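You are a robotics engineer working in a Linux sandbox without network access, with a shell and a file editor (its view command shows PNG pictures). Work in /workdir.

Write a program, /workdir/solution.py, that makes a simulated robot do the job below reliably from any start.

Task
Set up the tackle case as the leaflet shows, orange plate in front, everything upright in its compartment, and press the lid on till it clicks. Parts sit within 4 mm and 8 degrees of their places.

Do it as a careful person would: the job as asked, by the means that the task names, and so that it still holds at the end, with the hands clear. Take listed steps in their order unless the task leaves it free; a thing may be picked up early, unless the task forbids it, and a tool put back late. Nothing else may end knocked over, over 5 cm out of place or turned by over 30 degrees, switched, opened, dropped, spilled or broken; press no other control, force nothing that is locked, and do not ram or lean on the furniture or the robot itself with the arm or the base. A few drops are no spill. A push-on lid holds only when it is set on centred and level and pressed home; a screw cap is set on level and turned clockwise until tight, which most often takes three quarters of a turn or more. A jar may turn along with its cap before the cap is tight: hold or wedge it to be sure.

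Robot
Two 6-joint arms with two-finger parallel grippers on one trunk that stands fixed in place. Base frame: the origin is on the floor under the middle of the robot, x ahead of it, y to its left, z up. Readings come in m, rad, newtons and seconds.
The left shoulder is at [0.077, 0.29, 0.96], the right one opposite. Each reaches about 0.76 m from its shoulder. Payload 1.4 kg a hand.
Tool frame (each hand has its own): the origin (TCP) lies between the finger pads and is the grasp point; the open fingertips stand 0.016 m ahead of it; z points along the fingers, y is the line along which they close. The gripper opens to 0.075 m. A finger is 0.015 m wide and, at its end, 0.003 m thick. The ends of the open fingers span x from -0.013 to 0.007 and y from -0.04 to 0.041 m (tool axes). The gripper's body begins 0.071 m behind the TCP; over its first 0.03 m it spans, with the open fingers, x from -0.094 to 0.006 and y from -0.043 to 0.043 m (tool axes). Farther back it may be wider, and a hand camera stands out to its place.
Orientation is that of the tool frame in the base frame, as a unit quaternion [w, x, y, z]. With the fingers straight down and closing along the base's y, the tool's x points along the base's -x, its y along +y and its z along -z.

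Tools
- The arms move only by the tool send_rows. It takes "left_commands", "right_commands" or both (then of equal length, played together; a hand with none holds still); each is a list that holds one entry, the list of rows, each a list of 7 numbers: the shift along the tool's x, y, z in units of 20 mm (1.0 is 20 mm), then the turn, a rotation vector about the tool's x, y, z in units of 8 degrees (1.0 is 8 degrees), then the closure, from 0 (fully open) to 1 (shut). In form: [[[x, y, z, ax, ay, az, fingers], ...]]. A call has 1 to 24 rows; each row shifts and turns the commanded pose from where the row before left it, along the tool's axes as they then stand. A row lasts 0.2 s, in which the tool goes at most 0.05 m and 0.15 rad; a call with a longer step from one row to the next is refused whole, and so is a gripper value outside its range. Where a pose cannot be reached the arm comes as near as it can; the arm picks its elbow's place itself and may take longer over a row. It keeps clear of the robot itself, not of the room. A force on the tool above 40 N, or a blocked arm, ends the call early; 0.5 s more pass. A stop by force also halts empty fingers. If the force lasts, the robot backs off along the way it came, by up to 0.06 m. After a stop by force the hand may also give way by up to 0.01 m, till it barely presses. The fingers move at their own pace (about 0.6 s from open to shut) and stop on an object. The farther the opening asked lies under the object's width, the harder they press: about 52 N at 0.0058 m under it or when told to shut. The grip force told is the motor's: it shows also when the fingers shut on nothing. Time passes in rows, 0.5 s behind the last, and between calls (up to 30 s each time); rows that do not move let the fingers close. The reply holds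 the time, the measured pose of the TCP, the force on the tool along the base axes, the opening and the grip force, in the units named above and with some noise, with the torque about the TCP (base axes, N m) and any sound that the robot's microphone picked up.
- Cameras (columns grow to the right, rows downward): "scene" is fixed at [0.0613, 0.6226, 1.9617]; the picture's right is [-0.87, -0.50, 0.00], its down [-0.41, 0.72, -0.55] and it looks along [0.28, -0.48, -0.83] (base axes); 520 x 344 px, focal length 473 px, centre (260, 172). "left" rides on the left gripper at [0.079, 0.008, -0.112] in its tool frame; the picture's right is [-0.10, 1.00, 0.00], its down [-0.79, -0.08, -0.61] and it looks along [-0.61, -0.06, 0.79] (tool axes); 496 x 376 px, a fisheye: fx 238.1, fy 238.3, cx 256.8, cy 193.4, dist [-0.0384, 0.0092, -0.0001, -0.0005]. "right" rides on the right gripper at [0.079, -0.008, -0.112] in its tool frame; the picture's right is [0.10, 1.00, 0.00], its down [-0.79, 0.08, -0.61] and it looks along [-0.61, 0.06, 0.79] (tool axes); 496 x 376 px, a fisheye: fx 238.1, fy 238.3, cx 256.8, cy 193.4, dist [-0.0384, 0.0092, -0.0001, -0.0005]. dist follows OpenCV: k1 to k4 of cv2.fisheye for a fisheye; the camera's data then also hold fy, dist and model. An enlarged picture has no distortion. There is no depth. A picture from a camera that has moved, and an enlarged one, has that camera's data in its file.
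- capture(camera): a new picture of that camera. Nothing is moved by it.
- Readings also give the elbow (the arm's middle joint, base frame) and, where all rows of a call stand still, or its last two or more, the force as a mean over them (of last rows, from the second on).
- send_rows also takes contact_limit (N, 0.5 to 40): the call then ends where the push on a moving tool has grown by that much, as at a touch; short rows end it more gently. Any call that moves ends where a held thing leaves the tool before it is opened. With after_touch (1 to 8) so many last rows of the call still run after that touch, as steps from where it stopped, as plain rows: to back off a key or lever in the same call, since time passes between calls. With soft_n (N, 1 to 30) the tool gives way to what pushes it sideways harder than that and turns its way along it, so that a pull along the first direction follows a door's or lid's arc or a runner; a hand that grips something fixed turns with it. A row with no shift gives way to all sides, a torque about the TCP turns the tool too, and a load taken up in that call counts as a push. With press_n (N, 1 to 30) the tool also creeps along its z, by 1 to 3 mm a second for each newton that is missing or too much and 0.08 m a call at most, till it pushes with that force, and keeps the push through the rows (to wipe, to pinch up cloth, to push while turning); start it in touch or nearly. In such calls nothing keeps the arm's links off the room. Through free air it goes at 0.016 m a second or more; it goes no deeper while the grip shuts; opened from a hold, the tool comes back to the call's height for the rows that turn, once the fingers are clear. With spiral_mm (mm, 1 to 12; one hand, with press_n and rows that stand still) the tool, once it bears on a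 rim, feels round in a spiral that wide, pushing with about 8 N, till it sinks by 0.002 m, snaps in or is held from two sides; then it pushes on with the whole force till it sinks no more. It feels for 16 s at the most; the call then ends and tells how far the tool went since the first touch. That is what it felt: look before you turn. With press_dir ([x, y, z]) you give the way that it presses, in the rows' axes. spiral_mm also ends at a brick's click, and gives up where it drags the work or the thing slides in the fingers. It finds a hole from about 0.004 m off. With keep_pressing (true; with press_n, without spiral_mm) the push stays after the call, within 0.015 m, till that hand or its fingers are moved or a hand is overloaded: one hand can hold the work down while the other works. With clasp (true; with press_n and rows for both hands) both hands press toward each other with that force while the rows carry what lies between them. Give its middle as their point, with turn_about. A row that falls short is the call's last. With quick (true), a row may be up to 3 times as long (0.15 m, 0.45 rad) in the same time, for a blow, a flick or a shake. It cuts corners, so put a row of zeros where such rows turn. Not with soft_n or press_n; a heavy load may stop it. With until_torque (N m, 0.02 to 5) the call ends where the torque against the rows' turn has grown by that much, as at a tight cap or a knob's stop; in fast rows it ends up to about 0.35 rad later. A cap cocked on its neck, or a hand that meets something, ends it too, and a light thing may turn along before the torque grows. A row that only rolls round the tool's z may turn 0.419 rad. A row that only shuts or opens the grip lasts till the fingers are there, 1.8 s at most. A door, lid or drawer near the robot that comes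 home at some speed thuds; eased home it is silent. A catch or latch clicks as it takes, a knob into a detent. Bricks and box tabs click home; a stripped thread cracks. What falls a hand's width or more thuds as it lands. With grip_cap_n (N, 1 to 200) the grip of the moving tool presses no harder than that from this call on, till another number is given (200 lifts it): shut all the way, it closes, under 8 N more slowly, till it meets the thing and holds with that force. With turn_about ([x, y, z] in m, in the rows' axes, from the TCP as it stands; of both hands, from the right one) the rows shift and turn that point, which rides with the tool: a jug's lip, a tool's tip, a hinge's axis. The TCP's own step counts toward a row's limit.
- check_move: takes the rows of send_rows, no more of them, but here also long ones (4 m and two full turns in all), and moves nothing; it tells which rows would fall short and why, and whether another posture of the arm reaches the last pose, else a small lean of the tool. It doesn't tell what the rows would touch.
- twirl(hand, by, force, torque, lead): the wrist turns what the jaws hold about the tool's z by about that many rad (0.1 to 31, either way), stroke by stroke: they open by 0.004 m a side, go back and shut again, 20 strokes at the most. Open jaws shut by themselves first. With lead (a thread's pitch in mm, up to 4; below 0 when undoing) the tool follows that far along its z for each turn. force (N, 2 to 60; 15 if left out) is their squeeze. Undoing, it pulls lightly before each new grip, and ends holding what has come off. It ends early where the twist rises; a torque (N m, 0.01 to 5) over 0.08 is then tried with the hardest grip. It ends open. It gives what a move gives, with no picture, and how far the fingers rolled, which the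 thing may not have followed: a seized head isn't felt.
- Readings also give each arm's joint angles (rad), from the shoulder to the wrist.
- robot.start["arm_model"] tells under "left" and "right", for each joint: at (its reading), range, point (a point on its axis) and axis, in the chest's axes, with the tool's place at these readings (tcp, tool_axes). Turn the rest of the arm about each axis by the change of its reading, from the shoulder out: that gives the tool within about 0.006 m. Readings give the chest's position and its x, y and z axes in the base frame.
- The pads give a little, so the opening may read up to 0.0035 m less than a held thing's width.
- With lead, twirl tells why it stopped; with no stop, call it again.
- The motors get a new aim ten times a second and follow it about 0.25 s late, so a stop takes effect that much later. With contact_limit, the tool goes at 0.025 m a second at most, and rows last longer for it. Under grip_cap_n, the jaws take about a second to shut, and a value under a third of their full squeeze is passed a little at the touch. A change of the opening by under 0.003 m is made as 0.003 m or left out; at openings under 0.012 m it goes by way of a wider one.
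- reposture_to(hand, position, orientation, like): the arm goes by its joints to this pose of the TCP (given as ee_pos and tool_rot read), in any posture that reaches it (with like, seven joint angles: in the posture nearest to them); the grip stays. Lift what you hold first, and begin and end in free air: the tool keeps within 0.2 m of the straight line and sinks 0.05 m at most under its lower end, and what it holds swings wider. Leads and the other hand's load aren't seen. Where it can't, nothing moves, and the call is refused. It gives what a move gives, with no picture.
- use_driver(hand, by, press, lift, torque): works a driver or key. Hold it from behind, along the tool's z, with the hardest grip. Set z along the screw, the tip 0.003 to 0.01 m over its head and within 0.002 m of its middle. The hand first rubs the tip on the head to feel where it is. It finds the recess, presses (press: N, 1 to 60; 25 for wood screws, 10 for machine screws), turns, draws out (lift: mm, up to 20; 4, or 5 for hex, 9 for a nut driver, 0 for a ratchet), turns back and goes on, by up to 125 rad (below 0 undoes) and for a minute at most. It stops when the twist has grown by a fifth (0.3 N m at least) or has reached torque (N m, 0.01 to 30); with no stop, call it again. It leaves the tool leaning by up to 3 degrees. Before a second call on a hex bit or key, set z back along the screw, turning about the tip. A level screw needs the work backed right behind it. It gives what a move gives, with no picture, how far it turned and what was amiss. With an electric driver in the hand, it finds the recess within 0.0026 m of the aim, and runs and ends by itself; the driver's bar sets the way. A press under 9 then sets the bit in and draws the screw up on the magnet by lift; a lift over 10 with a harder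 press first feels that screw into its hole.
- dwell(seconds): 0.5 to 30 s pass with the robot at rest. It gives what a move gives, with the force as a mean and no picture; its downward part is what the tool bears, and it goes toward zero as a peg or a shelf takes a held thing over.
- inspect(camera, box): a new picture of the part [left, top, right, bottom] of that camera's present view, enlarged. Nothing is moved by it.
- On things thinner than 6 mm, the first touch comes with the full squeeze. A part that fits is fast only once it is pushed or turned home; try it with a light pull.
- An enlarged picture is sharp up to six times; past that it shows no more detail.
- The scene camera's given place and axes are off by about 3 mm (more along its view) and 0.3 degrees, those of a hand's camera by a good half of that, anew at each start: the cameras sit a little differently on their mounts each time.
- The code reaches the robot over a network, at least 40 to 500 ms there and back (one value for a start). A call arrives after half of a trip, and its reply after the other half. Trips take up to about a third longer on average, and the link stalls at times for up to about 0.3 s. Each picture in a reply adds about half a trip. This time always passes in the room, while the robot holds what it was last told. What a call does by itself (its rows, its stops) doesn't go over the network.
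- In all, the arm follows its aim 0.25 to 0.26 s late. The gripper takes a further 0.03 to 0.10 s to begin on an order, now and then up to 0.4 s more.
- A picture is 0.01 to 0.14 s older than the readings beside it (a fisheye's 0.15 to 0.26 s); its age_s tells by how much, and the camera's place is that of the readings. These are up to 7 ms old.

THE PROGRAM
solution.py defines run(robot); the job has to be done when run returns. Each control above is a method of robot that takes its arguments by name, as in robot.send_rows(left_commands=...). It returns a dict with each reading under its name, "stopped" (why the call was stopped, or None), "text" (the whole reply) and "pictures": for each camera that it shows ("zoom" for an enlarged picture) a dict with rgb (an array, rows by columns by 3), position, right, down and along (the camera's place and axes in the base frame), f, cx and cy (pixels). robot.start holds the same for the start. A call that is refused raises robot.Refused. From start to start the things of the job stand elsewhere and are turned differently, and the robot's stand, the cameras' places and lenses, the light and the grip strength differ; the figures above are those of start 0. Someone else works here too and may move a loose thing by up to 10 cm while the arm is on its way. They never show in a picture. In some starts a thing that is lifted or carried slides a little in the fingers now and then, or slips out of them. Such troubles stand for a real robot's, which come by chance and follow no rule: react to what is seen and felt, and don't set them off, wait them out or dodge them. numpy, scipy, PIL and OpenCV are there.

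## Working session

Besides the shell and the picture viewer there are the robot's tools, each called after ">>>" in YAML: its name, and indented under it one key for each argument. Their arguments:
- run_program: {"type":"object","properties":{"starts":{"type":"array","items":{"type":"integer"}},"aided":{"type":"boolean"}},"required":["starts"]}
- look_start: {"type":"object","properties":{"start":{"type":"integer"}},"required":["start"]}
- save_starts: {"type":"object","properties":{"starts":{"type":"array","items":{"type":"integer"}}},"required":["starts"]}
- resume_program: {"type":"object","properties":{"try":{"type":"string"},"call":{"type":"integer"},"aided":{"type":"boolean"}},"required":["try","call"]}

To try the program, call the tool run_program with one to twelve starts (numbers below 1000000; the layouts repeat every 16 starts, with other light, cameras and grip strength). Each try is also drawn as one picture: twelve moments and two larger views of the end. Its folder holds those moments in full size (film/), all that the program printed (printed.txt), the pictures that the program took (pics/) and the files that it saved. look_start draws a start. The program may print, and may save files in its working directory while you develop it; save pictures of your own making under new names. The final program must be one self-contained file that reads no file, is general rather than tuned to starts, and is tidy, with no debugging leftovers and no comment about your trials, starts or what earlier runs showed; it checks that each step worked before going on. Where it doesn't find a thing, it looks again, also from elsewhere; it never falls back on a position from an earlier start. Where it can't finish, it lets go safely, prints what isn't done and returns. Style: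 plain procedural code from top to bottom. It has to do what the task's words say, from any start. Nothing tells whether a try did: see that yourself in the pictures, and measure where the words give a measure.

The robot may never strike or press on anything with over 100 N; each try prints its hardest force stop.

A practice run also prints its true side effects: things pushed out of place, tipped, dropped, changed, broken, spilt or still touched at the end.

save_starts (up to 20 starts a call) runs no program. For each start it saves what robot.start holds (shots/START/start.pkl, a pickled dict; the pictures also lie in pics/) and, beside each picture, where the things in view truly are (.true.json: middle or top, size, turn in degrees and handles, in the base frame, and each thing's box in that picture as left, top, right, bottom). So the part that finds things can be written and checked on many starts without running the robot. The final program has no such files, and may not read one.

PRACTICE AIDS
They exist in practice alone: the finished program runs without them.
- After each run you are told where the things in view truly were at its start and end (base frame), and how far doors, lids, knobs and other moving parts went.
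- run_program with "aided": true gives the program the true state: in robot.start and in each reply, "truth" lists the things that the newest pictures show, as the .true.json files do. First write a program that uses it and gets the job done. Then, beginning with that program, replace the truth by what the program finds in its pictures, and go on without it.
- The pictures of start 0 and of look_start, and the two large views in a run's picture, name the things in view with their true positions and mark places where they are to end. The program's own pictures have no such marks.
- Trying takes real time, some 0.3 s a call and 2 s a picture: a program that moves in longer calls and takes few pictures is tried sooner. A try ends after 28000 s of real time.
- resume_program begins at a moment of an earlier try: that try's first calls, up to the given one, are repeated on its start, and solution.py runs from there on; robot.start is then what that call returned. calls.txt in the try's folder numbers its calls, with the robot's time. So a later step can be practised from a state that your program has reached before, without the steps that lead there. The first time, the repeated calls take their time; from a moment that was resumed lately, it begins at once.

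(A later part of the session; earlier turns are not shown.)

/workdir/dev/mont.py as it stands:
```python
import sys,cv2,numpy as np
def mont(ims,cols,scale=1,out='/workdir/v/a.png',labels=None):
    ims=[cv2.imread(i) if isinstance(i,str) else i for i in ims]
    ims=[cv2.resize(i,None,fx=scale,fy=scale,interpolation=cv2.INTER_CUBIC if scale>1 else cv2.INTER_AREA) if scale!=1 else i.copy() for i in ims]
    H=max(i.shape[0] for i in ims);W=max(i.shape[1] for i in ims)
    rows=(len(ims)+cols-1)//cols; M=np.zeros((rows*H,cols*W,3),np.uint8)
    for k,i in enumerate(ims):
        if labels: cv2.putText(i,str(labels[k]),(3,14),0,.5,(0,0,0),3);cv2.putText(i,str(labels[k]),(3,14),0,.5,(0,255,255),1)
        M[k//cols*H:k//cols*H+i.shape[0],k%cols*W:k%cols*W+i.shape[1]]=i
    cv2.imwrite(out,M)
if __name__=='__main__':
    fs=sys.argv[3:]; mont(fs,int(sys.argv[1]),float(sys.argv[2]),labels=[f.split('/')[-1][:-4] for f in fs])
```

```bash
cd /workdir; cat src/e_work.py
```

```text
# ---------------------------------------------------------------- getting about

PARKING = (0.30, 0.42, 0.24, 10, 12)
CASE_LOOKOUTS = [(0.46, 0.08, 0.25, -25, 17), (0.40, 0.16, 0.26, -40, 20), (0.50, 0.22, 0.26, -10, 22)]
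TABLE_LOOKOUTS = [(0.46, 0.08, 0.25, -25, 17), (0.34, 0.10, 0.22, -28, 12), (0.50, 0.34, 0.25, 0, 20), PARKING]
MORE_LOOKOUTS = [(0.58, 0.12, 0.18, -15, 38), (0.60, 0.38, 0.18, 5, 38), (0.46, 0.55, 0.20, 25, 20),
                 (0.42, 0.28, 0.16, 25, 8), (0.40, 0.00, 0.16, -40, 10), (0.28, 0.24, 0.16, -10, 0)]
CALIBRATION_VIEWS = [(0.06, 0.48, 0.05, 0.17, -50, 22), (0.08, 0.48, 0, 0.16, 15, 25), (0, 0.56, 0.04, 0.2, -20, 40)]


def lookout(arm, x, y, z, yaw, lean):
    """A pose of the left tool, mirrored for the right one; angles in degrees."""
    return pose([x, y * arm.side, z], attitude(yaw * arm.side * DEG, lean * DEG))


def other(w, arm):
    return w.arms[arm is w.arms[0]]


def nearer(w, point):
    return w.arms[int(point[1] < 0)]


def above(arm, T):
    """The pose over T at which this hand and what it holds pass over everything."""
    if not arm.held:
        return hovering(T)
    return hovering(T, apply(arm.held.pose, footprint(arm.held.sort.extent)))


def drawn_in(arm, T, reach):
    """Tool pose T, moved towards the arm's base until it is within that reach."""
    out = T[:2, 3] - arm.base[:2]
    return pose([*(out * min(reach / norm(out) - 1, 0)), 0]) @ T


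def at_ease(w, arm, T):
    """Tool pose T, moved towards the arm's base until the elbow is well bent."""
    while joints_for(w, arm, T)[2] < 0.7:
        T = drawn_in(arm, T, norm(T[:2, 3] - arm.base[:2]) - 0.01)
    return T


def rise(w, arm):
    """Goes up until the hand passes over everything, aiming past its sag; at the end of its reach, inwards as well."""
    aim = above(arm, tool_pose(w, arm))
    for attempt in range(9):
        short = gap(above(arm, tool_pose(w, arm)), tool_pose(w, arm))[2]
        if short < 0.011:
            return get_in_step(w, arm)
        if attempt:
            aim = raised(aim, min(short - 0.005, 0.01))
            aim = drawn_in(arm, aim, norm(aim[:2, 3] - arm.base[:2]) - 0.015 * (strain(w, arm, aim) > 3))
        glide(w, arm, aim, pace=0.015, free=False)
        arm.aim = arm.aim if arm.in_step else arm.q
    raise Unfinished(f"the {arm.hand} hand is stuck")


def travel(w, arm, T):
    """Goes up, then over to the target. After a stop it goes on more slowly."""
    for pace in (0.03, 0.02, 0.01, 0.005):
        rise(w, arm)
        if glide(w, arm, T, pace=pace):
            return
    raise Unfinished(f"the {arm.hand} arm is blocked")


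def descend(w, arm, T, *heights):
    """Comes down over a tool pose by way of those heights, mending its aim at each."""
    for height in heights:
        far = norm(gap(tool_pose(w, arm), raised(T, height))[:3]) > 0.025
        if not (glide(w, arm, raised(T, height), pace=0.012) if far else inch(w, arm, raised(T, height))):
            break


def step_back(w, arm):
    """Sends an arm to its post, out of the other one's way."""
    post = lookout(arm, *PARKING) if arm.post is None else arm.post
    if norm(gap(tool_pose(w, arm), post)[:3]) > 0.025:
        travel(w, arm, post)


def visit(w, arm, T):
    step_back(w, other(w, arm))
    travel(w, arm, T)


# ---------------------------------------------------------------- looking


def find_case(w, arm):
    """Looks for the case from where the hand is, then from lookouts. Returns a picture of it."""
    for place in [None] + CASE_LOOKOUTS:
        if place:
            visit(w, arm, lookout(arm, *place))
        view = snap(w, arm)
        if (w.spread[CASE_STATE, CASE_STATE][0, 0] < 0.05 ** 2 and track_case(w, view)) or spot_case(w, view):
            return view
    raise Unfinished("the case was not found")


def calibrate(w, arm):
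    """Learns the errors of an arm and its camera by looking at the case from several sides that have to agree."""
    visit(w, arm, lookout(arm, *CASE_LOOKOUTS[0]))
    set_opening(w, arm, FULL_OPENING)
    balance(w, arm)
    before = w.state.copy(), w.spread.copy()
    for attempt in range(4):
        views, found = [find_case(w, arm)], [case_pose(w)[:2, 3]]
        for back, farthest, aside, *stance in CALIBRATION_VIEWS:
            x, y = found[-1]
            travel(w, arm, lookout(arm, min(x - back, farthest), max(y * arm.side + aside, 0), *stance))
            views.append(find_case(w, arm))
            found.append(case_pose(w)[:2, 3])
        note("calibrated", np.ptp(found, axis=0) * 1000)
        if np.ptp(found, axis=0).max() < 0.02:
            return seat_camera(w, arm, views)
        w.state, w.spread = before[0].copy(), before[1].copy()
        loosen_case(w, 0.05 * attempt, 0.3 * attempt)
    raise Unfinished("the views of the case do not agree")


def plate_in_front(w, arm):
    """Whether the side of the case that faces the robot bears the orange plate."""
    x, y, yaw = w.state[CASE_STATE]
    shares = []
    for aside in (0.03, -0.03):
        visit(w, arm, pose([min(x - 0.14, 0.45), y + aside, 0.16], attitude(-0.3 * arm.side, 15 * DEG)))
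        view = find_case(w, arm)
        shares.append(share_of(view, "orange", apply(case_pose(w) @ flat(0, 0, wrap(yaw, np.pi) - yaw), PLATE)))
    return np.mean(shares) > 0.35


def look(w, arm):
    """Keeps the case and the loose things up to date from where the hand is. Returns the picture."""
    view = snap(w, arm)
    track_case(w, view)
    notice(w, view)
    return view


def overlook(w, point, height, aside):
    """Brings the nearer hand to where its camera looks steeply down on a point; returns its arm."""
    arm = nearer(w, point)
    out = point - arm.base[:2]
    reach = np.clip(norm(out), 0.25, 0.6)
    yaw, lean = np.arctan2(out[1], out[0]), np.interp(reach, [0.42, 0.6], [8, 36]) * DEG
    T = pose([*(arm.base[:2] + out / norm(out) * reach), height], attitude(yaw + aside, lean))
    visit(w, arm, at_ease(w, arm, T))
    return arm


def peer(w, point):
    """Brings the nearer hand to where its camera is straight above a point, to see past the walls; returns its arm."""
    arm = nearer(w, point)
    turns = attitude(*(grid(np.arange(-105, 106, 15), [-20, -10, 0], np.arange(-40, 41, 10)) * DEG).T)
    poses = pose(np.r_[point, 0.22] - turns @ arm.mount[:3, 3], turns)
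    down = pixels(arm.lens, -(poses @ arm.mount)[:, 2, :3])
    costs = strain(w, arm, poses) + (norm(down - [arm.lens["cx"], arm.lens["cy"]], axis=1) / 100) ** 2
    costs += 0.1 * np.maximum(70 - down[:, 1], 0) + 0.5 * w.random.random(len(costs))
    if costs.min() > 10:
        return overlook(w, point, 0.16, 0)
    visit(w, arm, poses[costs.argmin()])
    return arm


def missing(w):
    """The sorts of which fewer loose ones are known than places wait for."""
    waiting = [each.sort for each in w.places if not each.filled]
    return [sort for sort in waiting if sum(each is sort for each in waiting) > len(loose(w, sort))]


def survey(w, lookouts, enough=lambda: False):
    """Looks over the table with both hands in turn, until it has seen enough. Returns the pictures."""
    views = []
    for arm in sorted(free_arms(w), key=lambda arm: arm.side * tool_pose(w, arm)[1, 3]):
        for place in lookouts:
            if not enough():
                visit(w, arm, lookout(arm, *place))
                views.append(look(w, arm))
    return views


def find(w, sort):
    """The loose things of a sort. If none is known, it searches the table and the case."""
    for lookouts in (TABLE_LOOKOUTS, TABLE_LOOKOUTS + MORE_LOOKOUTS):
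        survey(w, lookouts, lambda: loose(w, sort))
        w.upset |= not loose(w, sort)
        for point in grid([0.04, -0.04], [0.07, -0.07], [0]):
            if not loose(w, sort):
                look(w, peer(w, apply(case_pose(w), point[None])[0, :2]))
    if not loose(w, sort):
        raise Unfinished(f"no {sort.name} was found")
    return loose(w, sort)


def measure(w, arm, parts, T, spread, least=0.45):
    """The pose of a thing near T, from an enlarged picture; None if it is not there."""
    points = apply(T, np.vstack([shape for _, shape in parts]))
    view = snap(w, arm, points.mean(0), norm(points - points.mean(0), axis=1).max() + 0.012)
    if parts is DIVIDERS.parts:
        T, spread = lengthwise(view, fit_outline(w, view, parts, T, spread)[0]), [0.0003, *spread[1:]]
    T, agrees, in_view = fit_outline(w, view, parts, T, spread)
    fill = filled(w, view, parts, T)
    note("measure", round(agrees, 2), round(in_view, 2), round(fill, 2))
    return T if agrees > least and in_view > 0.25 and fill > 0.1 and agrees + fill > 0.9 else None


def forget(w, thing):
    w.things = [each for each in w.things if each is not thing]


def still_there(w, arm, thing):
    """Measures a thing from close by; forgets it if it is not there. After several attempts, it may have fallen."""
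    T = measure(w, arm, thing.sort.parts, thing.pose, leeway(thing.sort, thing.pose, 0.004))
    if T is None:
        forget(w, thing)
        w.upset |= w.restless > 0.8
        return False
    thing.pose, thing.doubt = T, 0.0
    return True


# ---------------------------------------------------------------- taking and laying

def gripped(w, arm, sort):
    """Whether the fingers stand as far apart as that sort of thing is wide. A grip off its middle would not last."""
    over = 0.0006
    if sort is LID or (sort.rightings and sort.upright is not DIVIDERS):
        over = 0.004 if sort.upright.name in WAISTS else 0.01
    under = 0.003 + 0.0005 * w.restless if sort.upright is sort else 1
    return max(sort.thinnest, 2 * sort.half[1] - under) < arm.width < 2 * sort.half[1] + over


def check_grip(w, arm):
    """Measures how the held thing sits in the fingers."""
    held = arm.held
    spread = [0.003, 0.003, 0.0015, 0, 0, 0.08 * (held.sort.symmetry > 0)]
    T = measure(w, arm, held.sort.parts, tool_pose(w, arm) @ held.pose, spread, 0.6 if held.sort is LID else 0.45)
    if T is not None:
        note("grip", offset(inv(tool_pose(w, arm) @ held.pose) @ T) * 1000)
        held.pose = inv(tool_pose(w, arm)) @ T


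def after_slip(w, arm):
    """Clears the hand that has lost its load, and looks where that fell."""
    T, arm.held, w.upset = tool_pose(w, arm), None, True
    note("SLIP", tool_pose(w, arm)[:3, 3])
    rise(w, arm)
    set_opening(w, arm, FULL_OPENING)
    for each in w.arms:
        each.post = None
    if in_case(w, flat(*T[:2, 3]), 0.02):
        look(w, peer(w, T[:2, 3]))
    for height, aside in ((0.2, -0.3), (0.13, 0.2)):
        look(w, overlook(w, T[:2, 3], height, aside))


def let_go(w, arm, width):
    """Opens the fingers, but not so far that they wedge between walls, and draws them off slowly."""
    least = 2 * arm.held.sort.half[1] + 0.001 if arm.held else 0
    off = -tool_pose(w, arm)[:3, 2] if arm.held and arm.held.sort.rightings else np.array([0, 0, 0.7])
    arm.held = arm.post = None
    set_opening(w, arm, width)
    if arm.width < width - 0.0006:
        note("wedged", width, arm.width)
        set_opening(w, arm, max(arm.width - 0.0025, least))
    T = tool_pose(w, arm)
    for length in (0.01, 0.026):
        inch(w, arm, pose(length * off) @ T, pace=0.004, free=False)
    note("up", width, gap(tool_pose(w, arm), T)[:3] @ T[:3, :3] * 1000)
    rise(w, arm)


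def take(w, plan):
    """Picks a thing up, unless a closer look shows it elsewhere than planned. In the case, a wall may hide a thing
    that has been measured before. Tells whether it is held."""
    arm, thing, planned = plan.arm, plan.thing, plan.thing.pose
    giver, handed = other(w, arm), planned[2, 3] > 0.1
    if giver.post is not None and norm(gap(giver.post, planned)[:2]) < 0.25 and not handed:
        giver.post = None
    visit(w, arm, hovering(planned @ plan.approach))
    set_opening(w, arm, plan.width)
    look(w, arm)
    top = thing.sort.height - thing.sort.grip_height + 0.012
    for heights in ((top + 0.012, top + 0.006), (top, 0.4 * top, 0)):
        there = still_there(w, arm, thing) or (in_case(w, planned) and thing.doubt == 0)
        if not there or thing.sort is not plan.sort or apart(thing.pose, planned, 0.007, 0.12):
            return False
        descend(w, arm, thing.pose @ plan.approach, *heights)

    def miss():
        return offset(inv(thing.pose @ plan.approach) @ tool_pose(w, arm))

    for _ in range(3):
        if 0.003 < norm(miss()[:3]) < 0.008:
            note("again", miss() * 1000)
            descend(w, arm, thing.pose @ plan.approach, 0.005, 0)
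    note("sunk", miss() * 1000)
    if norm(miss()[:3]) > (0.015 if in_case(w, planned) and not thing.sort.upright.symmetry else 0.005):
        return False
    lies_flat = thing.sort.height < 0.005
    if lies_flat:
        inch(w, arm, raised(thing.pose @ plan.approach, -0.005), free=False)
    squeeze(w, arm, 50 if thing.sort in (DIVIDERS, LID) else 10 if lies_flat else 20)
    note("width", arm.width)
    if not gripped(w, arm, thing.sort):
        let_go(w, arm, plan.width)
        return False
    if handed:
        let_go(w, giver, FULL_OPENING)
    forget(w, thing)
    hold = plan.hold @ nudge(miss() * [1, 0, 1, 0, 1, 0])
    arm.held = SimpleNamespace(sort=thing.sort, pose=inv(hold), home=thing.pose)
    try:
        rise(w, arm)
    except Unfinished:
        glide(w, arm, thing.pose @ plan.hold, pace=0.01, free=False)
        let_go(w, arm, plan.width)
        return False
    if thing.sort is LID:
        arm.post = raised(drawn_in(arm, above(arm, thing.pose @ plan.hold), 0.45), 0.02)
        travel(w, arm, arm.post)
    return True


def lay(w, arm, goal):
    """Sets the held thing down at the pose that goal() gives."""
    sort = arm.held.sort

    def tool(height):
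        return raised(goal() @ inv(arm.held.pose), height)

    if in_case(w, goal()):
        arrive(w, arm, lambda: tool(0))
    else:
        travel(w, arm, above(arm, tool(0)))
    check_grip(w, arm)
    descend(w, arm, tool(0), 0.04, 0.022)
    for _ in range(4):
        descend(w, arm, tool(0), 0.013, 0.008, 0.004)
        for height in (0.0005, -0.001):
            inch(w, arm, tool(height), free=False)
            miss = gap(tool_pose(w, arm) @ arm.held.pose, goal())
            note("laid", miss * 1000)
            if miss[2] < 0.004:
                break
        if norm(miss[:2]) < (0.0013 if in_case(w, goal()) else 0.01) and miss[2] < 0.006:
            break
    widths = [opening_for(sort, spare) for spare in (0.009, 0.007, 0.005, 0.004, 0.003)]
    roomy = [width for width in widths if crowding(tool_pose(w, arm), width, obstacles(w)) < 3]
    let_go(w, arm, max(roomy + [opening_for(sort, RELEASE_GAP)]))
    if not in_case(w, goal()) and not sort.rightings:
        w.things.append(sighting(sort, flat(*goal()[:2, 3], heading(goal())), doubt=1.0, merit=0.5))


def put_down(w, arm):
    """Lays what a hand holds on a free spot of the table that it reaches with ease."""
    held = arm.held
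    spots, costs = free_spots(w, sighting(held.sort, tool_pose(w, arm) @ held.pose), [])
< truncated lines 361-498 >
...   for arm in w.arms:
            arm.post = None
        survey(w, TABLE_LOOKOUTS)
        stand_case(w, w.stand)
    return moved


def arrive(w, arm, tool):
    """Brings a loaded hand over the case, to above the pose that tool() gives once the case has been seen."""
    visit(w, arm, above(arm, tool()))
    find_case(w, arm)
    if keep_stand(w):
        arrive(w, arm, tool)
    visit(w, arm, above(arm, tool()))


def set_up_case(w):
    """Finds the case and everything else, and stands the case within reach with its plate in front."""
    for arm in w.arms:
        calibrate(w, arm)
    if not plate_in_front(w, nearer(w, w.state[CASE_STATE])):
        w.state[CASE_STATE][2] += np.pi
    w.edge = table_edge(survey(w, TABLE_LOOKOUTS))
    w.things = [thing for thing in w.things if thing.pose[0, 3] > w.edge]
    survey(w, MORE_LOOKOUTS, lambda: not missing(w))
    note("missing", [sort.name for sort in missing(w)], len(w.things), len(w.rack), w.edge)
    w.middle, w.back = case_pose(w)[1, 3], apply(case_pose(w), footprint(CASE_HALF))[:, 0].max() + 0.04
    stand_case(w)


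# ---------------------------------------------------------------- dividers

def side_view(w, arm):
    """A tool pose at an end of the case, from which the camera sees the dividers' faces."""
    return case_pose(w) @ pose([0, 0.21 * arm.side, 0.235], attitude(-arm.side * np.pi / 2, 40 * DEG))


def watch_divider(w, arm):
    """Measures the held divider with the other hand's camera, which sees it from the side."""
    watcher = other(w, arm)
    track_case(w, snap(w, watcher))
    T = measure(w, watcher, DIVIDERS.parts, tool_pose(w, arm) @ arm.held.pose, [0.005, 0, 0.004, 0, 0.12, 0])
    if T is not None:
        note("watched", offset(inv(tool_pose(w, arm) @ arm.held.pose) @ T) * 1000)
        arm.held.pose = inv(tool_pose(w, arm)) @ T
    return T is not None


def seated(w, watcher, target):
    """Looks whether a slot holds its divider, and no higher than it should."""
    find_case(w, watcher)
    T = case_pose(w) @ target.pose
    view = snap(w, watcher, T[:3, 3] + [0, 0, 0.025], 0.045)
    across = np.linspace(-0.018, 0.018, 9)
    face, over = [share_of(view, "orange", apply(T, grid(across, [-0.001 * watcher.side], heights)))
                  for heights in ([0.015, 0.025, 0.033], [0.039])]
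    note("seated", face, over)
    return face > 0.7 and not over > 0.3


def review_slot(w, target):
    """Looks whether a divider has dropped into a slot. One that sticks out is listed as loose."""
    watcher = w.arms[0]
    visit(w, watcher, side_view(w, watcher))
    target.filled = seated(w, watcher, target)
    for height in () if target.filled else (0.03, 0.012):
        guess = raised(case_pose(w) @ target.pose, height)
        T = measure(w, watcher, DIVIDERS.parts, guess, [0.005, 0.001, 0.008, 0.03, 0.2, 0.02])
        if T is not None:
            w.things = [thing for thing in w.things if not within(DIVIDERS, T, thing.pose[:3, 3], 0.03)]
            w.things.append(sighting(DIVIDERS, T))
            break


def slot_in(w, plan, target):
    """Leads the held divider into its slot: near corner first, then against that wall until the far one drops.
    One that will not go in is put down, to be gripped anew. Tells whether it is seated."""
    arm, watcher = plan.arm, other(w, plan.arm)

    def tool(back, height, tilt):
        slot = pose(target.pose[:3, 3] * [1, 1, 0] + [back, aside, height], about(1, -tilt * DEG))
        return case_pose(w) @ slot @ plan.turn @ inv(arm.held.pose)

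    def astray():
        return (inv(case_pose(w) @ target.pose) @ tool_pose(w, arm) @ arm.held.pose)[1, 3]

    def sunk(depth):
        return RIM - (tool_pose(w, arm) @ arm.held.pose)[2, 3] > depth

    for back, aside in 0.001 * np.array([(0, 0), (0, 0), (-1, -1), (0, 1), (-2, 0), (1.5, 0), (0, -2), (0, 2)]):
        arrive(w, arm, lambda: tool(back, RIM, 3))
        watcher.post = side_view(w, watcher)
        step_back(w, watcher)
        descend(w, arm, tool(back, RIM, 3), 0.014, 0.01)
        track_case(w, snap(w, arm))
        watch_divider(w, arm)
        for _ in range(4):
            descend(w, arm, tool(back, RIM, 3), 0.007, 0.004)
            if abs(astray() - aside) < 0.001:
                break
        for step in ((back, RIM - 0.005, 3), (-0.003, RIM - 0.007, 2), (-0.002, RIM - 0.016, 0)):
            inch(w, arm, tool(*step), 0.0007, pace=0.004, free=False)
            note("slot", offset(inv(case_pose(w) @ target.pose) @ tool_pose(w, arm) @ arm.held.pose @ inv(plan.turn)) * 1000)
            if sunk(0.008):
                break
        loosen_case(w, 0.001, 0.005)
        if sunk(0.008) and abs(astray()) < 0.003:
            glide(w, arm, tool(0, CASE_FLOOR - 0.01, 0), pace=0.008, free=False)
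            glide(w, arm, tool(0, CASE_FLOOR, 0), pace=0.008, free=False)
            note("depth", astray() * 1000)
            if sunk(0.03) and abs(astray()) < 0.0028:
                let_go(w, arm, opening_for(DIVIDERS, 0.007))
                return seated(w, watcher, target)
    watcher.post = None
    step_back(w, watcher)
    put_down(w, arm)
    return False


# ---------------------------------------------------------------- the lid

def draw_in(w, lid):
    """Drags a lid that lies awkwardly far off a little nearer. Tells whether there was a way to."""
    arm, planned = nearer(w, lid.pose[:2, 3]), lid.pose
    pull = best_pull(w, arm, lid) if norm(planned[:2, 3] - arm.base[:2]) > 0.57 else None
    if pull is None:
        return False
    note("pull", planned[:2, 3], heading(planned), pull[0][:3, 3], pull[1][:3, 3], np.arccos(-pull[0][2, 2]) / DEG)
    visit(w, arm, hovering(pull[0]))
    set_opening(w, arm, FULL_OPENING)
    if still_there(w, arm, lid) and norm(gap(lid.pose, planned)[:2]) < 0.01:
        shift = pose([*gap(lid.pose, planned)[:2], 0])
        set_opening(w, arm, 0)
        descend(w, arm, shift @ pull[0], 0.025, 0.012, 0)
        glide(w, arm, *raised(shift @ pull, -0.008), pace=0.008, free=False)
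        note("pulled", gap(tool_pose(w, arm), shift @ pull[1])[:3] * 1000)
        let_go(w, arm, 0)
        set_opening(w, arm, FULL_OPENING)
        forget(w, lid)
    look(w, arm)
    return True


def press(w, arm, **push):
    """Pushes straight down for two seconds."""
    send(w, arm, [arm.aim], rest=10, grip_cap_n=50, press_dir=(-tool_pose(w, arm)[2, :3]).tolist(), **push)
    arm.aim, arm.in_step = arm.q, False


def press_on(w, plan, target):
    """Sets the held lid on, in a loose grip that lets it settle, presses it and eases off. Tells whether it clicked."""
    arm = plan.arm

    def tool(height):
        return raised(case_pose(w) @ target.pose @ plan.turn @ inv(arm.held.pose), height)

    visit(w, arm, above(arm, tool(0)))
    if not track_case(w, snap(w, arm)):
        step_back(w, arm)
        find_case(w, other(w, arm))
        keep_stand(w)
        visit(w, arm, above(arm, tool(0)))
    check_grip(w, arm)
    descend(w, arm, tool(0), 0.028, 0.022)
    track_case(w, snap(w, arm))
    for _ in range(5):
        descend(w, arm, tool(0), 0.018, 0.014)
        miss = gap(tool_pose(w, arm), tool(0))
        note("over", miss * 1000)
        if norm(miss[:2]) < 0.0014 and abs(miss[5]) < 0.01:
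            break
    for height in (0.007, -0.001):
        inch(w, arm, tool(height), 0.0007, free=False, grip_cap_n=6)
        note("lid", gap(tool_pose(w, arm), tool(0)) * 1000)
    w.heard = ""
    for push in ({"press_n": 18}, {"press_n": 30}, {"press_n": 30, "spiral_mm": 5}):
        if "snap" not in w.heard:
            press(w, arm, **push)
            note("pressed", gap(tool_pose(w, arm), tool(0)) * 1000)
    press(w, arm, press_n=1)
    loosen_case(w, 0.001, 0.005)
    left = tool_pose(w, arm) @ arm.held.pose
    w.things.append(sighting(LID, flat(*left[:2, 3], heading(left), RIM - 0.002)))
    let_go(w, arm, opening_for(LID, 0.01))
    return "snap" in w.heard


# ---------------------------------------------------------------- packing

def in_place(w, target, allowed):
    """Looks whether a place holds its part; in doubt, a second time from elsewhere."""
    misses, point = [], (case_pose(w) @ target.pose)[:2, 3]
    for height, aside, share in ((0.12, 0, 0.8), (0.1, 0.3, 1)):
        arm = overlook(w, point, height, aside)
        find_case(w, arm)
        T = measure(w, arm, target.sort.parts, case_pose(w) @ target.pose, leeway(target.sort, target.pose, 0.003))
        if T is not None:
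            misses.append(offset(inv(case_pose(w) @ target.pose) @ T))
            note("in place", target.sort.name, misses[-1] * 1000, true_miss(target))
            miss = np.mean(misses, 0) / (share * allowed)
            if norm(miss[:2]) < 1 and abs(miss[2]) < 1.5 and abs(miss[5]) < 32:
                return True
    look(w, peer(w, point))
    return False


def careful(step, w, *details):
    """Does a step in which something is carried; if that slips, sees where it went."""
    try:
        step(w, *details)
    except Slipped as slip:
        after_slip(w, *slip.args)


def put_in(w, plan, target, allowed):
    """Carries out a plan for filling a place, and checks the outcome."""
    if not take(w, plan):
        return
    if target.sort is LID:
        target.filled = press_on(w, plan, target)
    elif target.sort is DIVIDERS:
        target.filled = slot_in(w, plan, target)
        w.upset |= not target.filled
    else:
        lay(w, plan.arm, lambda: case_pose(w) @ target.pose @ plan.turn)
        target.filled = in_place(w, target, allowed)
    if not target.filled:
        look(w, plan.arm)


def hand_over(w, lying, target):
    """Picks a flat divider up by its ends and stands it in the air, where the other hand takes it by its faces.
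    One whose ends are not free is first moved by its long edges."""
    def effort(plan):
        fingers = (plan.goal @ plan.hold)[:3, 2]
        taking = strain(w, other(w, plan.arm), raised(plan.goal @ lying.sort.rest @ grips(DIVIDERS)[0], 0.03))
        return plan.cost + taking.min() + 10 * fingers[1] * plan.arm.side + 20 * max(-fingers[2], 0)

    stands = flat(*grid([0.38, 0.45], [-0.06, 0.06], np.arange(0, 360, 20) * DEG).T, 0.17) @ inv(lying.sort.rest)
    plan = min(transfers(w, lying, stands), key=effort, default=None)
    note("handover", lying.pose[:3, 3], round(heading(lying.pose) / DEG), plan and (plan.arm.hand, round(effort(plan), 1), (plan.goal @ plan.hold)[:3, 2].round(2)))
    if plan is None or lying.pose[2, 3] > 0.01:
        lying.sort, lying.pose = CROSSWISE_DIVIDER, lying.pose @ lying.sort.rest @ inv(CROSSWISE_DIVIDER.rest)
        set_aside(w, lying, [])
        forget(w, lying)
        return
    if effort(plan) > 8 + w.restless:
        return set_aside(w, lying, [], flat(0.45, 0, 0, 0.17) @ lying.sort.rightings[0])
    if take(w, plan):
        giver = plan.arm
        giver.post = plan.goal @ plan.hold
        visit(w, giver, giver.post)
        standing = sighting(DIVIDERS, tool_pose(w, giver) @ giver.held.pose @ lying.sort.rest)
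        for _ in range(4):
            for onward in transfers(w, standing, [case_pose(w) @ target.pose] if giver.held else []):
                put_in(w, onward, target, 0)
        if giver.held:
            giver.post = None
            put_down(w, giver)
            look(w, giver)


def advance(w, target, attempt):
    """Takes one step towards filling a place: clears it, rights the part, brings it nearer, or puts it in."""
    goal, allowed = case_pose(w) @ target.pose, min(0.0027 + 0.0002 * attempt, 0.0035)
    strays = [thing for thing in w.things if thing.sort.upright is not target.sort and in_case(w, thing.pose)]
    if w.upset and strays:
        return look_closer(w, strays[0]) if doubtful(w, strays[0]) else set_aside(w, strays[0], [])
    if w.upset and attempt and target.sort is DIVIDERS:
        review_slot(w, target)
        if target.filled:
            return
    things = find(w, target.sort)
    things = ([thing for thing in things if in_case(w, thing.pose)]
              or [thing for thing in things if thing.sort is target.sort] or things)
    props = touching(w, things[0].sort, things[0].pose)
    if props and attempt % 3 == 2:
        return set_aside(w, props[0], [])
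    if doubtful(w, things[0]):
        return look_closer(w, things[0])
    if things[0].sort is FLAT_DIVIDER:
        return hand_over(w, things[0], target)
    if things[0].sort.rightings:
        return set_upright(w, things[0])
    limit = attempt + (5 if target.sort is LID else 16)
    plans = [plan for thing in things if thing.sort is target.sort for plan in transfers(w, thing, [goal])]
    plan = min((plan for plan in plans if plan.cost < limit), key=lambda plan: plan.cost, default=None)
    note("pack", target.sort.name, plan and (plan.arm.hand, plan.thing.pose[:2, 3].round(3), round(plan.cost, 1), round(np.arccos(-plan.hold[2, 2]) / DEG)))
    if plan is not None:
        return put_in(w, plan, target, allowed)
    if in_case(w, things[0].pose) and target.sort not in (DIVIDERS, LID):
        target.filled = in_place(w, target, 0.0035)
    if not target.filled:
        set_aside(w, things[0], [], goal)


def pack(w, target):
    """Fills a place, in as many steps as it takes."""
    if target.sort is not DIVIDERS:
        for arm in w.arms:
            arm.post = None
    for attempt in range(32):
        keep_stand(w)
        w.restless = 0.3 * attempt
        careful(advance, w, target, attempt)
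        if target.filled:
            w.things = [thing for thing in w.things if norm(gap(thing.pose, case_pose(w) @ target.pose)[:2]) > 0.015]
            checkpoint(w)
            return
    raise Unfinished(f"the {target.sort.name} could not be put in its place")


def fill_case(w):
    """Packs the parts in the leaflet's order. If anything has fallen, all are checked again before the lid goes on."""
    *parts, lid = w.places
    for review in (True, True, False):
        for target in parts:
            if not target.filled:
                pack(w, target)
        for target in parts:
            if review and w.upset and target.sort is not DIVIDERS:
                target.filled = False
                target.filled = in_place(w, target, 0.0037)
        if all(target.filled for target in parts):
            return pack(w, lid)
    raise Unfinished("the parts do not stay in their places")


def run(robot):
    w = begin(robot)
    try:
        set_up_case(w)
        checkpoint(w)
        fill_case(w)
    except (Unfinished, robot.Refused) as reason:
        print(f"Stopped: {reason}. Not in place:", ", ".join(each.sort.name for each in w.places if not each.filled))
    for arm in sorted(w.arms, key=lambda arm: not arm.held):
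        try:
            if arm.held:
                careful(put_down, w, arm)
            arm.post = None
            step_back(w, arm)
        except (Unfinished, robot.Refused) as reason:
            print("The hand could not be cleared:", reason)
```

```bash
cd /workdir; sed -n 355,502p src/e_work.py
```

```text
def put_down(w, arm):
    """Lays what a hand holds on a free spot of the table that it reaches with ease."""
    held = arm.held
    spots, costs = free_spots(w, sighting(held.sort, tool_pose(w, arm) @ held.pose), [])
    goals = np.vstack([held.home[None], (spots[:, None] @ lays(held.sort)[0]).reshape(-1, 4, 4)])
    costs = np.r_[50, np.repeat(costs, len(lays(held.sort)[0]))]
    costs += sum(strain(w, arm, raised(goals @ inv(held.pose), height)) for height in (0, TRAVEL_HEIGHT))
    lay(w, arm, lambda: goals[costs.argmin()])


def relay(w, plan):
    """Carries out a plan for moving a thing on the table, unless the spot has been taken meanwhile."""
    arm, goal = plan.arm, plan.goal @ plan.turn
    if take(w, plan):
        travel(w, arm, above(arm, goal @ inv(arm.held.pose)))
        look(w, arm)
        if clearance(apply(goal, footprint(plan.sort.extent)), table_prisms(w)) < 0.008:
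            put_down(w, arm)
        else:
            lay(w, arm, lambda: goal)
        w.tried.append((plan.sort, plan.thing.pose))
        look(w, arm)


def set_aside(w, thing, zone, onward=None):
    """Tries once to move a thing to a free spot outside a zone, from which it can go on to the onward pose."""
    plan = detour(w, thing, zone, onward)
    note("aside", thing.sort.name, thing.pose[:2, 3], plan and (plan.arm.hand, plan.goal[:2, 3].round(3), round(plan.cost, 1)))
    if thing.sort is LID and (plan is None or plan.cost > 9) and draw_in(w, thing):
        return
    if plan is not None:
        return relay(w, plan)
    if thing.sort.name in WAISTS and in_case(w, thing.pose):
        thing.sort, thing.pose = WAISTS[thing.sort.name], thing.pose @ WAIST
        return set_aside(w, thing, zone)
    if onward is not None:
        clear_access(w, thing)
    look_closer(w, thing)


def clear_access(w, thing):
    """Moves what bars an easy grip on a thing: a small part, the lid, or else the case."""
    poses, widths, costs = min((taking_costs(w, arm, thing, []) for arm in w.arms), key=lambda each: each[2].min())
    slant, grip = np.unravel_index(np.argmin(costs + w.restless * w.random.random(costs.shape)), costs.shape)
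    hand = apply(poses[slant, grip], np.vstack([finger_points(widths[slant]), body_points()]))
    for part in small_parts(w) + loose(w, LID):
        if part is not thing and clearance(hand, prisms_of(part.sort, part.pose)) < 0.007:
            return set_aside(w, part, [prism(pose(point), (0.01, 0.01), RIM) for point in hand[hand[:, 2] < RIM][::12]])
    if not in_case(w, thing.pose) and clearance(hand, swept([case_pose(w)])) < 0.007:
        side = (inv(case_pose(w)) @ thing.pose)[:2, 3]
        away = case_pose(w) @ flat(*-0.02 * np.sign(side) * (np.abs(side) > CASE_HALF))
        stand_case(w, away if in_case(w, thing.pose, 0.035 + 0.02 * w.restless) else None)


def set_upright(w, thing):
    """Turns a fallen thing a step towards upright, or else lays it where that can be done."""
    for turn in thing.sort.rightings:
        plan = detour(w, thing, [], None, turn)
        note("right", thing.sort.name, thing.pose[:2, 3], round(heading(thing.pose) / DEG), plan and (plan.arm.hand, plan.goal[:2, 3].round(3), round(plan.cost, 1), round(np.arccos(-plan.hold[2, 2]) / DEG)))
        if plan is not None and plan.cost < 12 + w.restless:
            return relay(w, plan)
    spots, costs = free_spots(w, thing, [])
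    costs += reaching_costs(w, thing.sort, spots, turn).min((0, 2))
    set_aside(w, thing, [], spots[costs.argmin()] @ turn)


def doubtful(w, thing):
    """Once anything has fallen, a small part seen only from afar may lie otherwise than it seems."""
    return w.upset and thing.doubt > 0 and thing.sort not in (DIVIDERS, LID)


def look_closer(w, thing):
    """Finds out anew what a thing is and how it lies, from an enlarged picture."""
    point = thing.pose[:2, 3]
    w.upset |= w.restless > 0.8
    arm = peer(w, point) if in_case(w, thing.pose) else overlook(w, point, 0.11, w.random.uniform(-0.3, 0.3))
    track_case(w, snap(w, arm))
    forget(w, thing)
    notice(w, snap(w, arm, thing.pose[:3, 3], thing.sort.half[0] + 0.03))
    look(w, arm)
    for each in w.things:
        each.doubt *= not overlap(each, thing)
    note("closer", [(each.sort.name, round(each.merit, 2)) for each in loose(w, thing.sort.upright)])


# ---------------------------------------------------------------- the case

def slide_case(w, stroke):
    """Grips a wall of the case and slides it along the stroke's route, then aims past what the soft arm lacks."""
    arm, start = stroke.arm, stroke.route[0]
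    visit(w, arm, hovering(start @ stroke.hold))
    set_opening(w, arm, WALL_OPENING)
    notice(w, find_case(w, arm))
    if norm(gap(case_pose(w), start)[:2]) > 0.012 or blocking(w, stroke.route):
        return
    travel(w, arm, hovering(case_pose(w) @ stroke.hold))
    descend(w, arm, case_pose(w) @ stroke.hold, 0.022, 0)
    if 0.001 < squeeze(w, arm, 50) < 0.006:
        hold = inv(case_pose(w)) @ tool_pose(w, arm)
        if glide(w, arm, *(stroke.route[1:] @ hold), pace=0.015, free=False):
            short = np.clip(gap(stroke.route[-1] @ hold, tool_pose(w, arm))[:2], -0.012, 0.012)
            glide(w, arm, flat(*short) @ stroke.route[-1] @ hold, pace=0.008, free=False)
        moved = tool_pose(w, arm) @ inv(hold)
        w.state[CASE_STATE] = *moved[:2, 3], heading(moved)
    loosen_case(w, 0.005, 0.05)
    let_go(w, arm, WALL_OPENING)
    notice(w, find_case(w, arm))


def stand_case(w, goal=None):
    """Slides the case, clearing its way first, until its places are within reach and its plate is in front."""
    for _ in range(40):
        if goal is None or case_route(w, goal) is None:
            goal = best_stand(w)
            note("stand", w.state[CASE_STATE], goal is not None and np.r_[goal[:2, 3], heading(goal)])
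        if goal is None:
            break
        if not apart(case_pose(w), goal, 0.008, 3 * DEG):
            w.stand = case_pose(w)
            return
        route = case_route(w, goal)
        things = blocking(w, route)
        if things:
            unknown = len(missing(w))
            careful(set_aside, w, things[w.random.integers(len(things))], swept(route))
            survey(w, TABLE_LOOKOUTS + MORE_LOOKOUTS, lambda: len(missing(w)) <= unknown)
            continue
        stroke = best_stroke(w, route)
        if stroke.cost == np.inf:
            break
        note("stroke", stroke.arm.hand, stroke.hold[:2, 3], len(stroke.route), len(route))
        slide_case(w, stroke)
        note("case", w.state[CASE_STATE])
    raise Unfinished("the case could not be brought within reach")


def keep_stand(w):
    """Stands the case anew if it has been moved. Tells whether it had."""
    moved = apart(case_pose(w), w.stand, 0.025, 10 * DEG)
    if moved:
        note("MOVED", w.state[CASE_STATE])
        for arm in w.arms:
            arm.post = None
        survey(w, TABLE_LOOKOUTS)
        stand_case(w, w.stand)
    return moved
```

```bash
cd /workdir; sed -n 1,80p runs/085_start254/notes.txt | cut -c1-220; ls runs/085_start254 runs/085_start254/film
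```

```text
13 calibrated [10.1  7.3]
25 calibrated [0.136 0.835]
53 missing [] 17 6 0.275
53 stand [ 0.527 -0.068  0.007] [0.43  0.065 0.   ]
53 aside teal lure [0.506 0.122] ('left', array([0.39 , 0.322]), np.float64(0.0))
58 measure 0.9 0.82 0.97
61 measure 0.92 0.81 0.96
64 sunk [-1.1 -0.4 -0.7  6.5 -2.3 -0.7]
65 width 0.0204
65 STOP stopped in row 6 (left hand): the held thing left the tool; the commanded pose is now the measured one
66 SLIP [0.498 0.12  0.071]
72 aside red bobber [ 0.354 -0.07 ] ('left', array([0.36 , 0.292]), np.float64(0.0))
77 measure 1 1 0.96
80 measure 0.94 1 0.97
83 sunk [-0.6 -0.4 -0.7 -0.1 -1.5  1.4]
84 width 0.0258
89 measure 0.98 0.57 0.95
89 grip [ 0.036  0.151  0.128 -0.783 -0.441 -0.464]
95 laid [ 0.1  0.3  0.4 -1.2  3.  -0.2]
98 up 0.045 [ -4.9  -0.  -19.3]
100 aside green pot [0.348 0.09 ] ('left', array([0.39 , 0.382]), np.float64(0.0))
104 measure 0.99 1 1
107 measure 0.99 1 1
110 sunk [ 1.4 -0.5  0.8 -0.8 -0.3 -1.5]
111 width 0.0378
116 measure 1 0.67 1
116 grip [ 0.6  0.1 -0.7  0.3  2.4  1.1]
122 laid [ 0.2 -0.2  1.2  0.4  1.4  1.4]
125 up 0.057 [ -4.2   0.  -18.8]
127 aside gold lure [0.407 0.161] ('left', array([0.39 , 0.472]), np.float64(0.0))
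132 measure 0.98 0.82 0.97
135 measure 0.94 0.81 0.95
138 sunk [-0.1 -0.5 -0.7 -0.3  0.5 -2.9]
139 width 0.0201
140 STOP stopped in row 15 (left hand): the held thing left the tool; the commanded pose is now the measured one
141 SLIP [0.383 0.446 0.081]
147 aside spool [ 0.368 -0.167] ('right', array([ 0.48 , -0.278]), np.float64(0.0))
153 measure 0.99 1 0.85
156 measure 1 1 0.84
159 sunk [-1.6  0.2 -0.5 -1.6 -0.1 -5.9]
160 width 0.045
165 measure 1 0.68 0.85
165 grip [0.177 0.074 0.301 0.84  0.062 0.506]
171 laid [  2.6  -0.3  34.4  -6.1 -18.2  -1.7]
172 laid [  3.5  -0.7  34.   -8.3 -23.2  -3.1]
176 laid [  5.3  -0.4  33.3  -6.4 -33.4  -1.3]
177 laid [  5.8  -0.1  33.   -5.  -37.3  -1.2]
181 laid [  7.1   0.5  33.1  -2.6 -31.6  -0. ]
182 laid [  7.7   0.1  33.1  -4.4 -39.2  -0.7]
186 laid [  9.2   1.2  33.3   3.6 -47.4   0.9]
187 laid [  9.6   1.2  33.2   3.6 -49.4   0.8]
190 up 0.064 [10.3 -1.1 -5.4]
193 aside teal lure at 90, 0 [0.475 0.135] ('left', array([0.42 , 0.292]), np.float64(0.0))
201 measure 0.87 0.84 1
204 measure 0.84 0.83 1
207 sunk [-0.39  -0.586 -0.613 -0.866  0.889  0.131]
208 width 0.0156
214 measure 0.91 0.65 0.81
214 grip [-0.2  0.7 -0.4  2.2  1.9 11.4]
220 laid [-1.  -0.4 -1.2 -0.8  3.2  1.9]
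223 up 0.031 [ -0.4  -0.7 -25.9]
225 stroke right [-0.03  -0.035] 11 11
233 case [ 0.532 -0.154  0.062]
233 stroke right [-0.03  -0.035] 11 11
251 up 0.02 [  0.9   2.4 -12.8]
253 case [ 0.429  0.06  -0.026]
253 CK 253
253 pack divider ('right', array([ 0.345, -0.456]), np.float64(0.6), 30)
258 measure 0.89 1 0.96
261 measure 0.92 1 0.91
264 sunk [ 0.3  0.4 -0.1 -7.4  3.1 -1.8]
265 width 0.0015
277 measure 0.98 0.78 1
277 watched [-1.4  0.  -0.1  0.  -2.1 -0. ]
280 slot [  0.1   0.9  35.1   4.7 -55.2  -0.6]
281 slot [ -0.7   0.3  33.6   2.9 -53.1   0.3]
282 slot [-0.4  0.3 23.2  0.6 -3.3  1.5]
284 depth 0.4508
287 up 0.016 [-11.    1.8 -15.6]
290 seated 0.9259 0
runs/085_start254:
calls.txt
ck253.pkl
ck290.pkl
ck329.pkl
ck393.pkl
ck426.pkl
ck476.pkl
ck510.pkl
ck548.pkl
film
film.png
log.pkl
notes.txt
pics
printed.txt
solution.py

runs/085_start254/film:
00_0s.png
01_37s.png
02_81s.png
03_165s.png
04_257s.png
05_365s.png
06_504s.png
07_692s.png
08_899s.png
09_1114s.png
10_1313s.png
11_1472s.png
```

```bash
cd /workdir; sed -n 80,400p runs/085_start254/notes.txt | cut -c1-200 | grep -v -E "measure|slot|laid|watched"; cat dev/x_inj.py; cat dev/lib.py | head -80
```

```text
290 seated 0.9259 0
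290 CK 290
290 pack divider ('right', array([ 0.369, -0.277]), np.float64(2.1), 30)
301 sunk [ 1.3 -0.4 -0.1  4.1 10.  -0.3]
302 width 0.0015
323 depth 0.8536
326 up 0.016 [ -7.6  -0.5 -14.1]
329 seated 0.963 0
329 CK 329
329 pack divider ('right', array([ 0.358, -0.311]), np.float64(0.1), 20)
338 seated 0 0
340 pack divider ('right', array([ 0.353, -0.383]), np.float64(0.1), 20)
350 sunk [-1.4  0.4 -0.7 -2.6 -3.4  3.9]
351 width 0.0015
387 depth 0.3727
390 up 0.016 [ -5.1  -0.2 -16.9]
393 seated 0.8889 0
393 CK 393
393 pack divider ('right', array([ 0.367, -0.314]), np.float64(0.2), 20)
403 sunk [ 2.5 -0.4 -0.4 -0.1  1.   0.3]
404 width 0.0015
420 depth 0.0857
423 up 0.016 [ -6.1  -0.1 -17. ]
426 seated 1 0
426 CK 426
426 pack divider ('right', array([ 0.356, -0.347]), np.float64(0.1), 20)
437 sunk [0.5 1.1 0.2 2.9 5.2 0.5]
438 width 0.0015
470 depth -0.006259
473 up 0.016 [ -5.1  -0.7 -15.3]
476 seated 1 0
476 CK 476
476 pack divider ('right', array([ 0.345, -0.419]), np.float64(0.1), 20)
487 sunk [ 0.5  0.1 -0.   2.6  1.5  2.9]
488 width 0.0015
504 depth 0.6209
507 up 0.016 [ -6.1  -0.2 -16.1]
510 seated 1 0
510 CK 510
516 closer [('gold lure', np.float64(0.95))]
516 pack gold lure ('left', array([0.408, 0.479]), np.float64(3.2), 0)
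527 sunk [  0.    2.   -0.  -11.7  -0.3   5.8]
528 width 0.021
535 grip [-1.4  0.   0.1 -1.2  0.5 11.1]
544 up 0.03 [ -0.6   1.2 -18.1]
548 in place gold lure [ 1.6  0.  -0.   0.  -0.  -2.9] None
548 CK 548
552 closer [('teal lure at 90, 0', np.float64(0.98))]
552 right teal lure at 90, 0 [0.418 0.293] 89 None
552 right teal lure at 90, 0 [0.418 0.293] 89 ('left', array([0.381, 0.54 ]), np.float64(4.7), 46)
563 sunk [ 0.1 -1.   0.8 -3.5  4.6 -6.5]
564 width 0.0156
570 grip [-1.   0.6 -0.2 -2.  -2.8  4.4]
577 wedged 0.017 0.0156
580 up 0.017 [ -1.8  -1.9 -26.2]
601 closer []
607 closer [('spool', np.float64(0.94))]

INJ=SimpleNamespace(rng=None,held=None,when=-1,count=0,seen=set())
def _send_rows(s,**k):
    f=Tap.__getattr__(s,'send_rows'); w=s.w
    if INJ.rng is None: INJ.rng=np.random.default_rng(int(1e4*abs(sum(s.start['left_ft_force'])+sum(s.start['right_joint angles']))))
    hand='left' if 'left_commands' in k else 'right'; arm=w.arms[hand=='right']; key=hand+'_commands'
    if arm.held and any(n in arm.held.sort.name for n in INJ_SORTS) and 'press_n' not in k and 'grip_cap_n' not in k:
        if INJ.held is not arm.held:
            INJ.held=arm.held; INJ.count=0; name=arm.held.sort.upright.name
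            INJ.when=INJ.rng.choice([1,2,2,2,2,3,3,4]) if INJ.rng.random()<(0.1 if name in INJ.seen else INJ_P) else -1
            if INJ.when>0: INJ.seen.add(name)
        INJ.count+=1
        if INJ.count==INJ.when:
            rows=[list(r) for r in k[key][0]]; n=int(INJ.rng.integers(0,max(len(rows)-2,1))) if INJ.count>1 else len(rows)-2
            rows=(rows+[[0]*6+[1]]*2)[:n+2]
            for r in rows[n:]: r[6]=1-(arm.width+0.004)/FULL_OPENING
            note('INJECT',arm.held.sort.name,INJ.count,n)
            f(**{**k,key:[rows[:24]]}); r=dict(f(**{key:[[[0]*6+[1]]*4]})); r['stopped']='injected'; return r
    return f(**k)
Tap.send_rows=_send_rows
INJ_SORTS,INJ_P=('lure','weight','lid'),0.75
import sys,glob,pickle,json,time
sys.path.insert(0,'/workdir/dev')
for _f in sorted(glob.glob('/workdir/src/[a-z]_*.py')): exec(compile(open(_f).read(),_f,'exec'))
from mont import mont
def note(*a): pass
ALL={s.name:s for s in [*KINDS.values(),*FALLEN,CROSSWISE_DIVIDER,*WAISTS.values()]}
ALL.update({k.split(',')[0].replace('85','90').replace('84','90').replace('116','105'):v for k,v in list(ALL.items())})
np.set_printoptions(precision=3,suppress=True,linewidth=220)
def rundir(n,s='*'): return glob.glob(f'/workdir/runs/{int(n):03d}_start{s}')[0]
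def _ld(d):
    st,log=pickle.load(open(d+'/log.pkl','rb'))
    if len(st.get('pictures') or {})<3 or 'arm_model' not in st:
        first=min(glob.glob('/workdir/runs/*_start'+d.split('start')[1]+'/log.pkl')); st=pickle.load(open(first,'rb'))[0]
    return st,log
def load(n,s='*'): return _ld(rundir(n,s))
def world_at(st,entry):
    w=begin(SimpleNamespace(start=st)); s=entry[3]; w.state=s['state'].copy() if len(s['state'])==57 else w.state
    for a,d in zip(w.arms,s['arms']): a.__dict__.update(d); a.link=a.q-BACKLASH*a.way
    if 'spread' in s: w.spread=s['spread'].astype(float)
    if 'world' in entry[2]:
        d=pickle.loads(entry[2]['world']); w.things=[SimpleNamespace(sort=ALL[n],pose=T,doubt=1,merit=1) for n,T in d['things']]
        for p,f in zip(w.places,d['filled']): p.filled=f
        for a,h in zip(w.arms,d['held']): a.held=h and SimpleNamespace(sort=ALL[h[0]],pose=h[1])
    return w
def view_at(st,entry):
    w=world_at(st,entry); p=dict(list(entry[2]['pictures'].values())[0]); p['rgb']=cv2.imdecode(p['rgb'],1)
    arm=w.arms[entry[1]['camera']=='right']
    w.robot=SimpleNamespace(capture=lambda **k:{'pictures':{arm.hand:p}},inspect=lambda **k:{'pictures':{'zoom':p}})
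    return w,snap(w,arm,None if entry[0]=='capture' else np.array([.5,0,0]))
def pics(log): return [i for i,e in enumerate(log) if e[0] in('capture','inspect')]
def bgr(v): return v.rgb[...,::-1].copy()
def dots(im,uv,c=(0,0,255),r=0):
    for u,v in np.asarray(uv).reshape(-1,2):
        if abs(u)<5000 and abs(v)<5000: cv2.circle(im,(int(u),int(v)),r,c,-1)
    return im
def logs(n): return [(int(d.split('start')[1]),*_ld(d)) for d in sorted(glob.glob(f'/workdir/runs/{int(n):03d}_*'))]
def truth(s): return json.load(open(glob.glob(f'/workdir/shots/{s%16}/pics/*scene*.true.json')[0]))['things']

def replay(w,entry):
    """view of a logged picture inside an existing world w"""
    p=dict(list(entry[2]['pictures'].values())[0]); p['rgb']=cv2.imdecode(p['rgb'],1); h=int(entry[1]['camera']=='right'); arm=w.arms[h]; d=entry[3]['arms'][h]
    note_posture(w,arm,d['q'],forward(arm,d['q'])); arm.way=d['way']; arm.link=arm.q-BACKLASH*arm.way; arm.width=d['width']
    w.robot=SimpleNamespace(capture=lambda **k:{'pictures':{arm.hand:p}},inspect=lambda **k:{'pictures':{'zoom':p}})
    return snap(w,arm,None if entry[0]=='capture' else np.array([.5,0,0]))
def scatter(x,y,c,xr,yr,gx,gy,W=260,H=220):
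    im=np.full((H,W,3),255,np.uint8); f=lambda a,b:(int((a-xr[0])/(xr[1]-xr[0])*W),int(H-(b-yr[0])/(yr[1]-yr[0])*H))
    for g in np.arange(np.ceil(xr[0]/gx)*gx,xr[1],gx): cv2.line(im,f(g,yr[0]),f(g,yr[1]),(120,)*3 if abs(g)<1e-9 else (220,)*3)
    for g in np.arange(np.ceil(yr[0]/gy)*gy,yr[1],gy): cv2.line(im,f(xr[0],g),f(xr[1],g),(120,)*3 if abs(g)<1e-9 else (220,)*3)
    C=cv2.applyColorMap((255*(c-np.min(c))/(np.ptp(c)+1e-9)).astype(np.uint8)[:,None],cv2.COLORMAP_JET)[:,0]
    for a,b,k in zip(x,y,C): cv2.circle(im,f(a,b),1,tuple(int(v) for v in k),-1)
    cv2.rectangle(im,(0,0),(W-1,H-1),(0,0,0)); return im
_h=open('/workdir/dev/hooks.py').read(); exec(_h[_h.index('def true_case'):])
def ck(n,s,c=None):
    d=rundir(n,s); c=c or max(int(f.split('ck')[-1][:-4]) for f in glob.glob(d+'/ck*.pkl'))
    class U(pickle.Unpickler):
        def persistent_load(s,k): return None if k=='robot' else ALL[k]
    return U(open(f'{d}/ck{c}.pkl','rb')).load()
```

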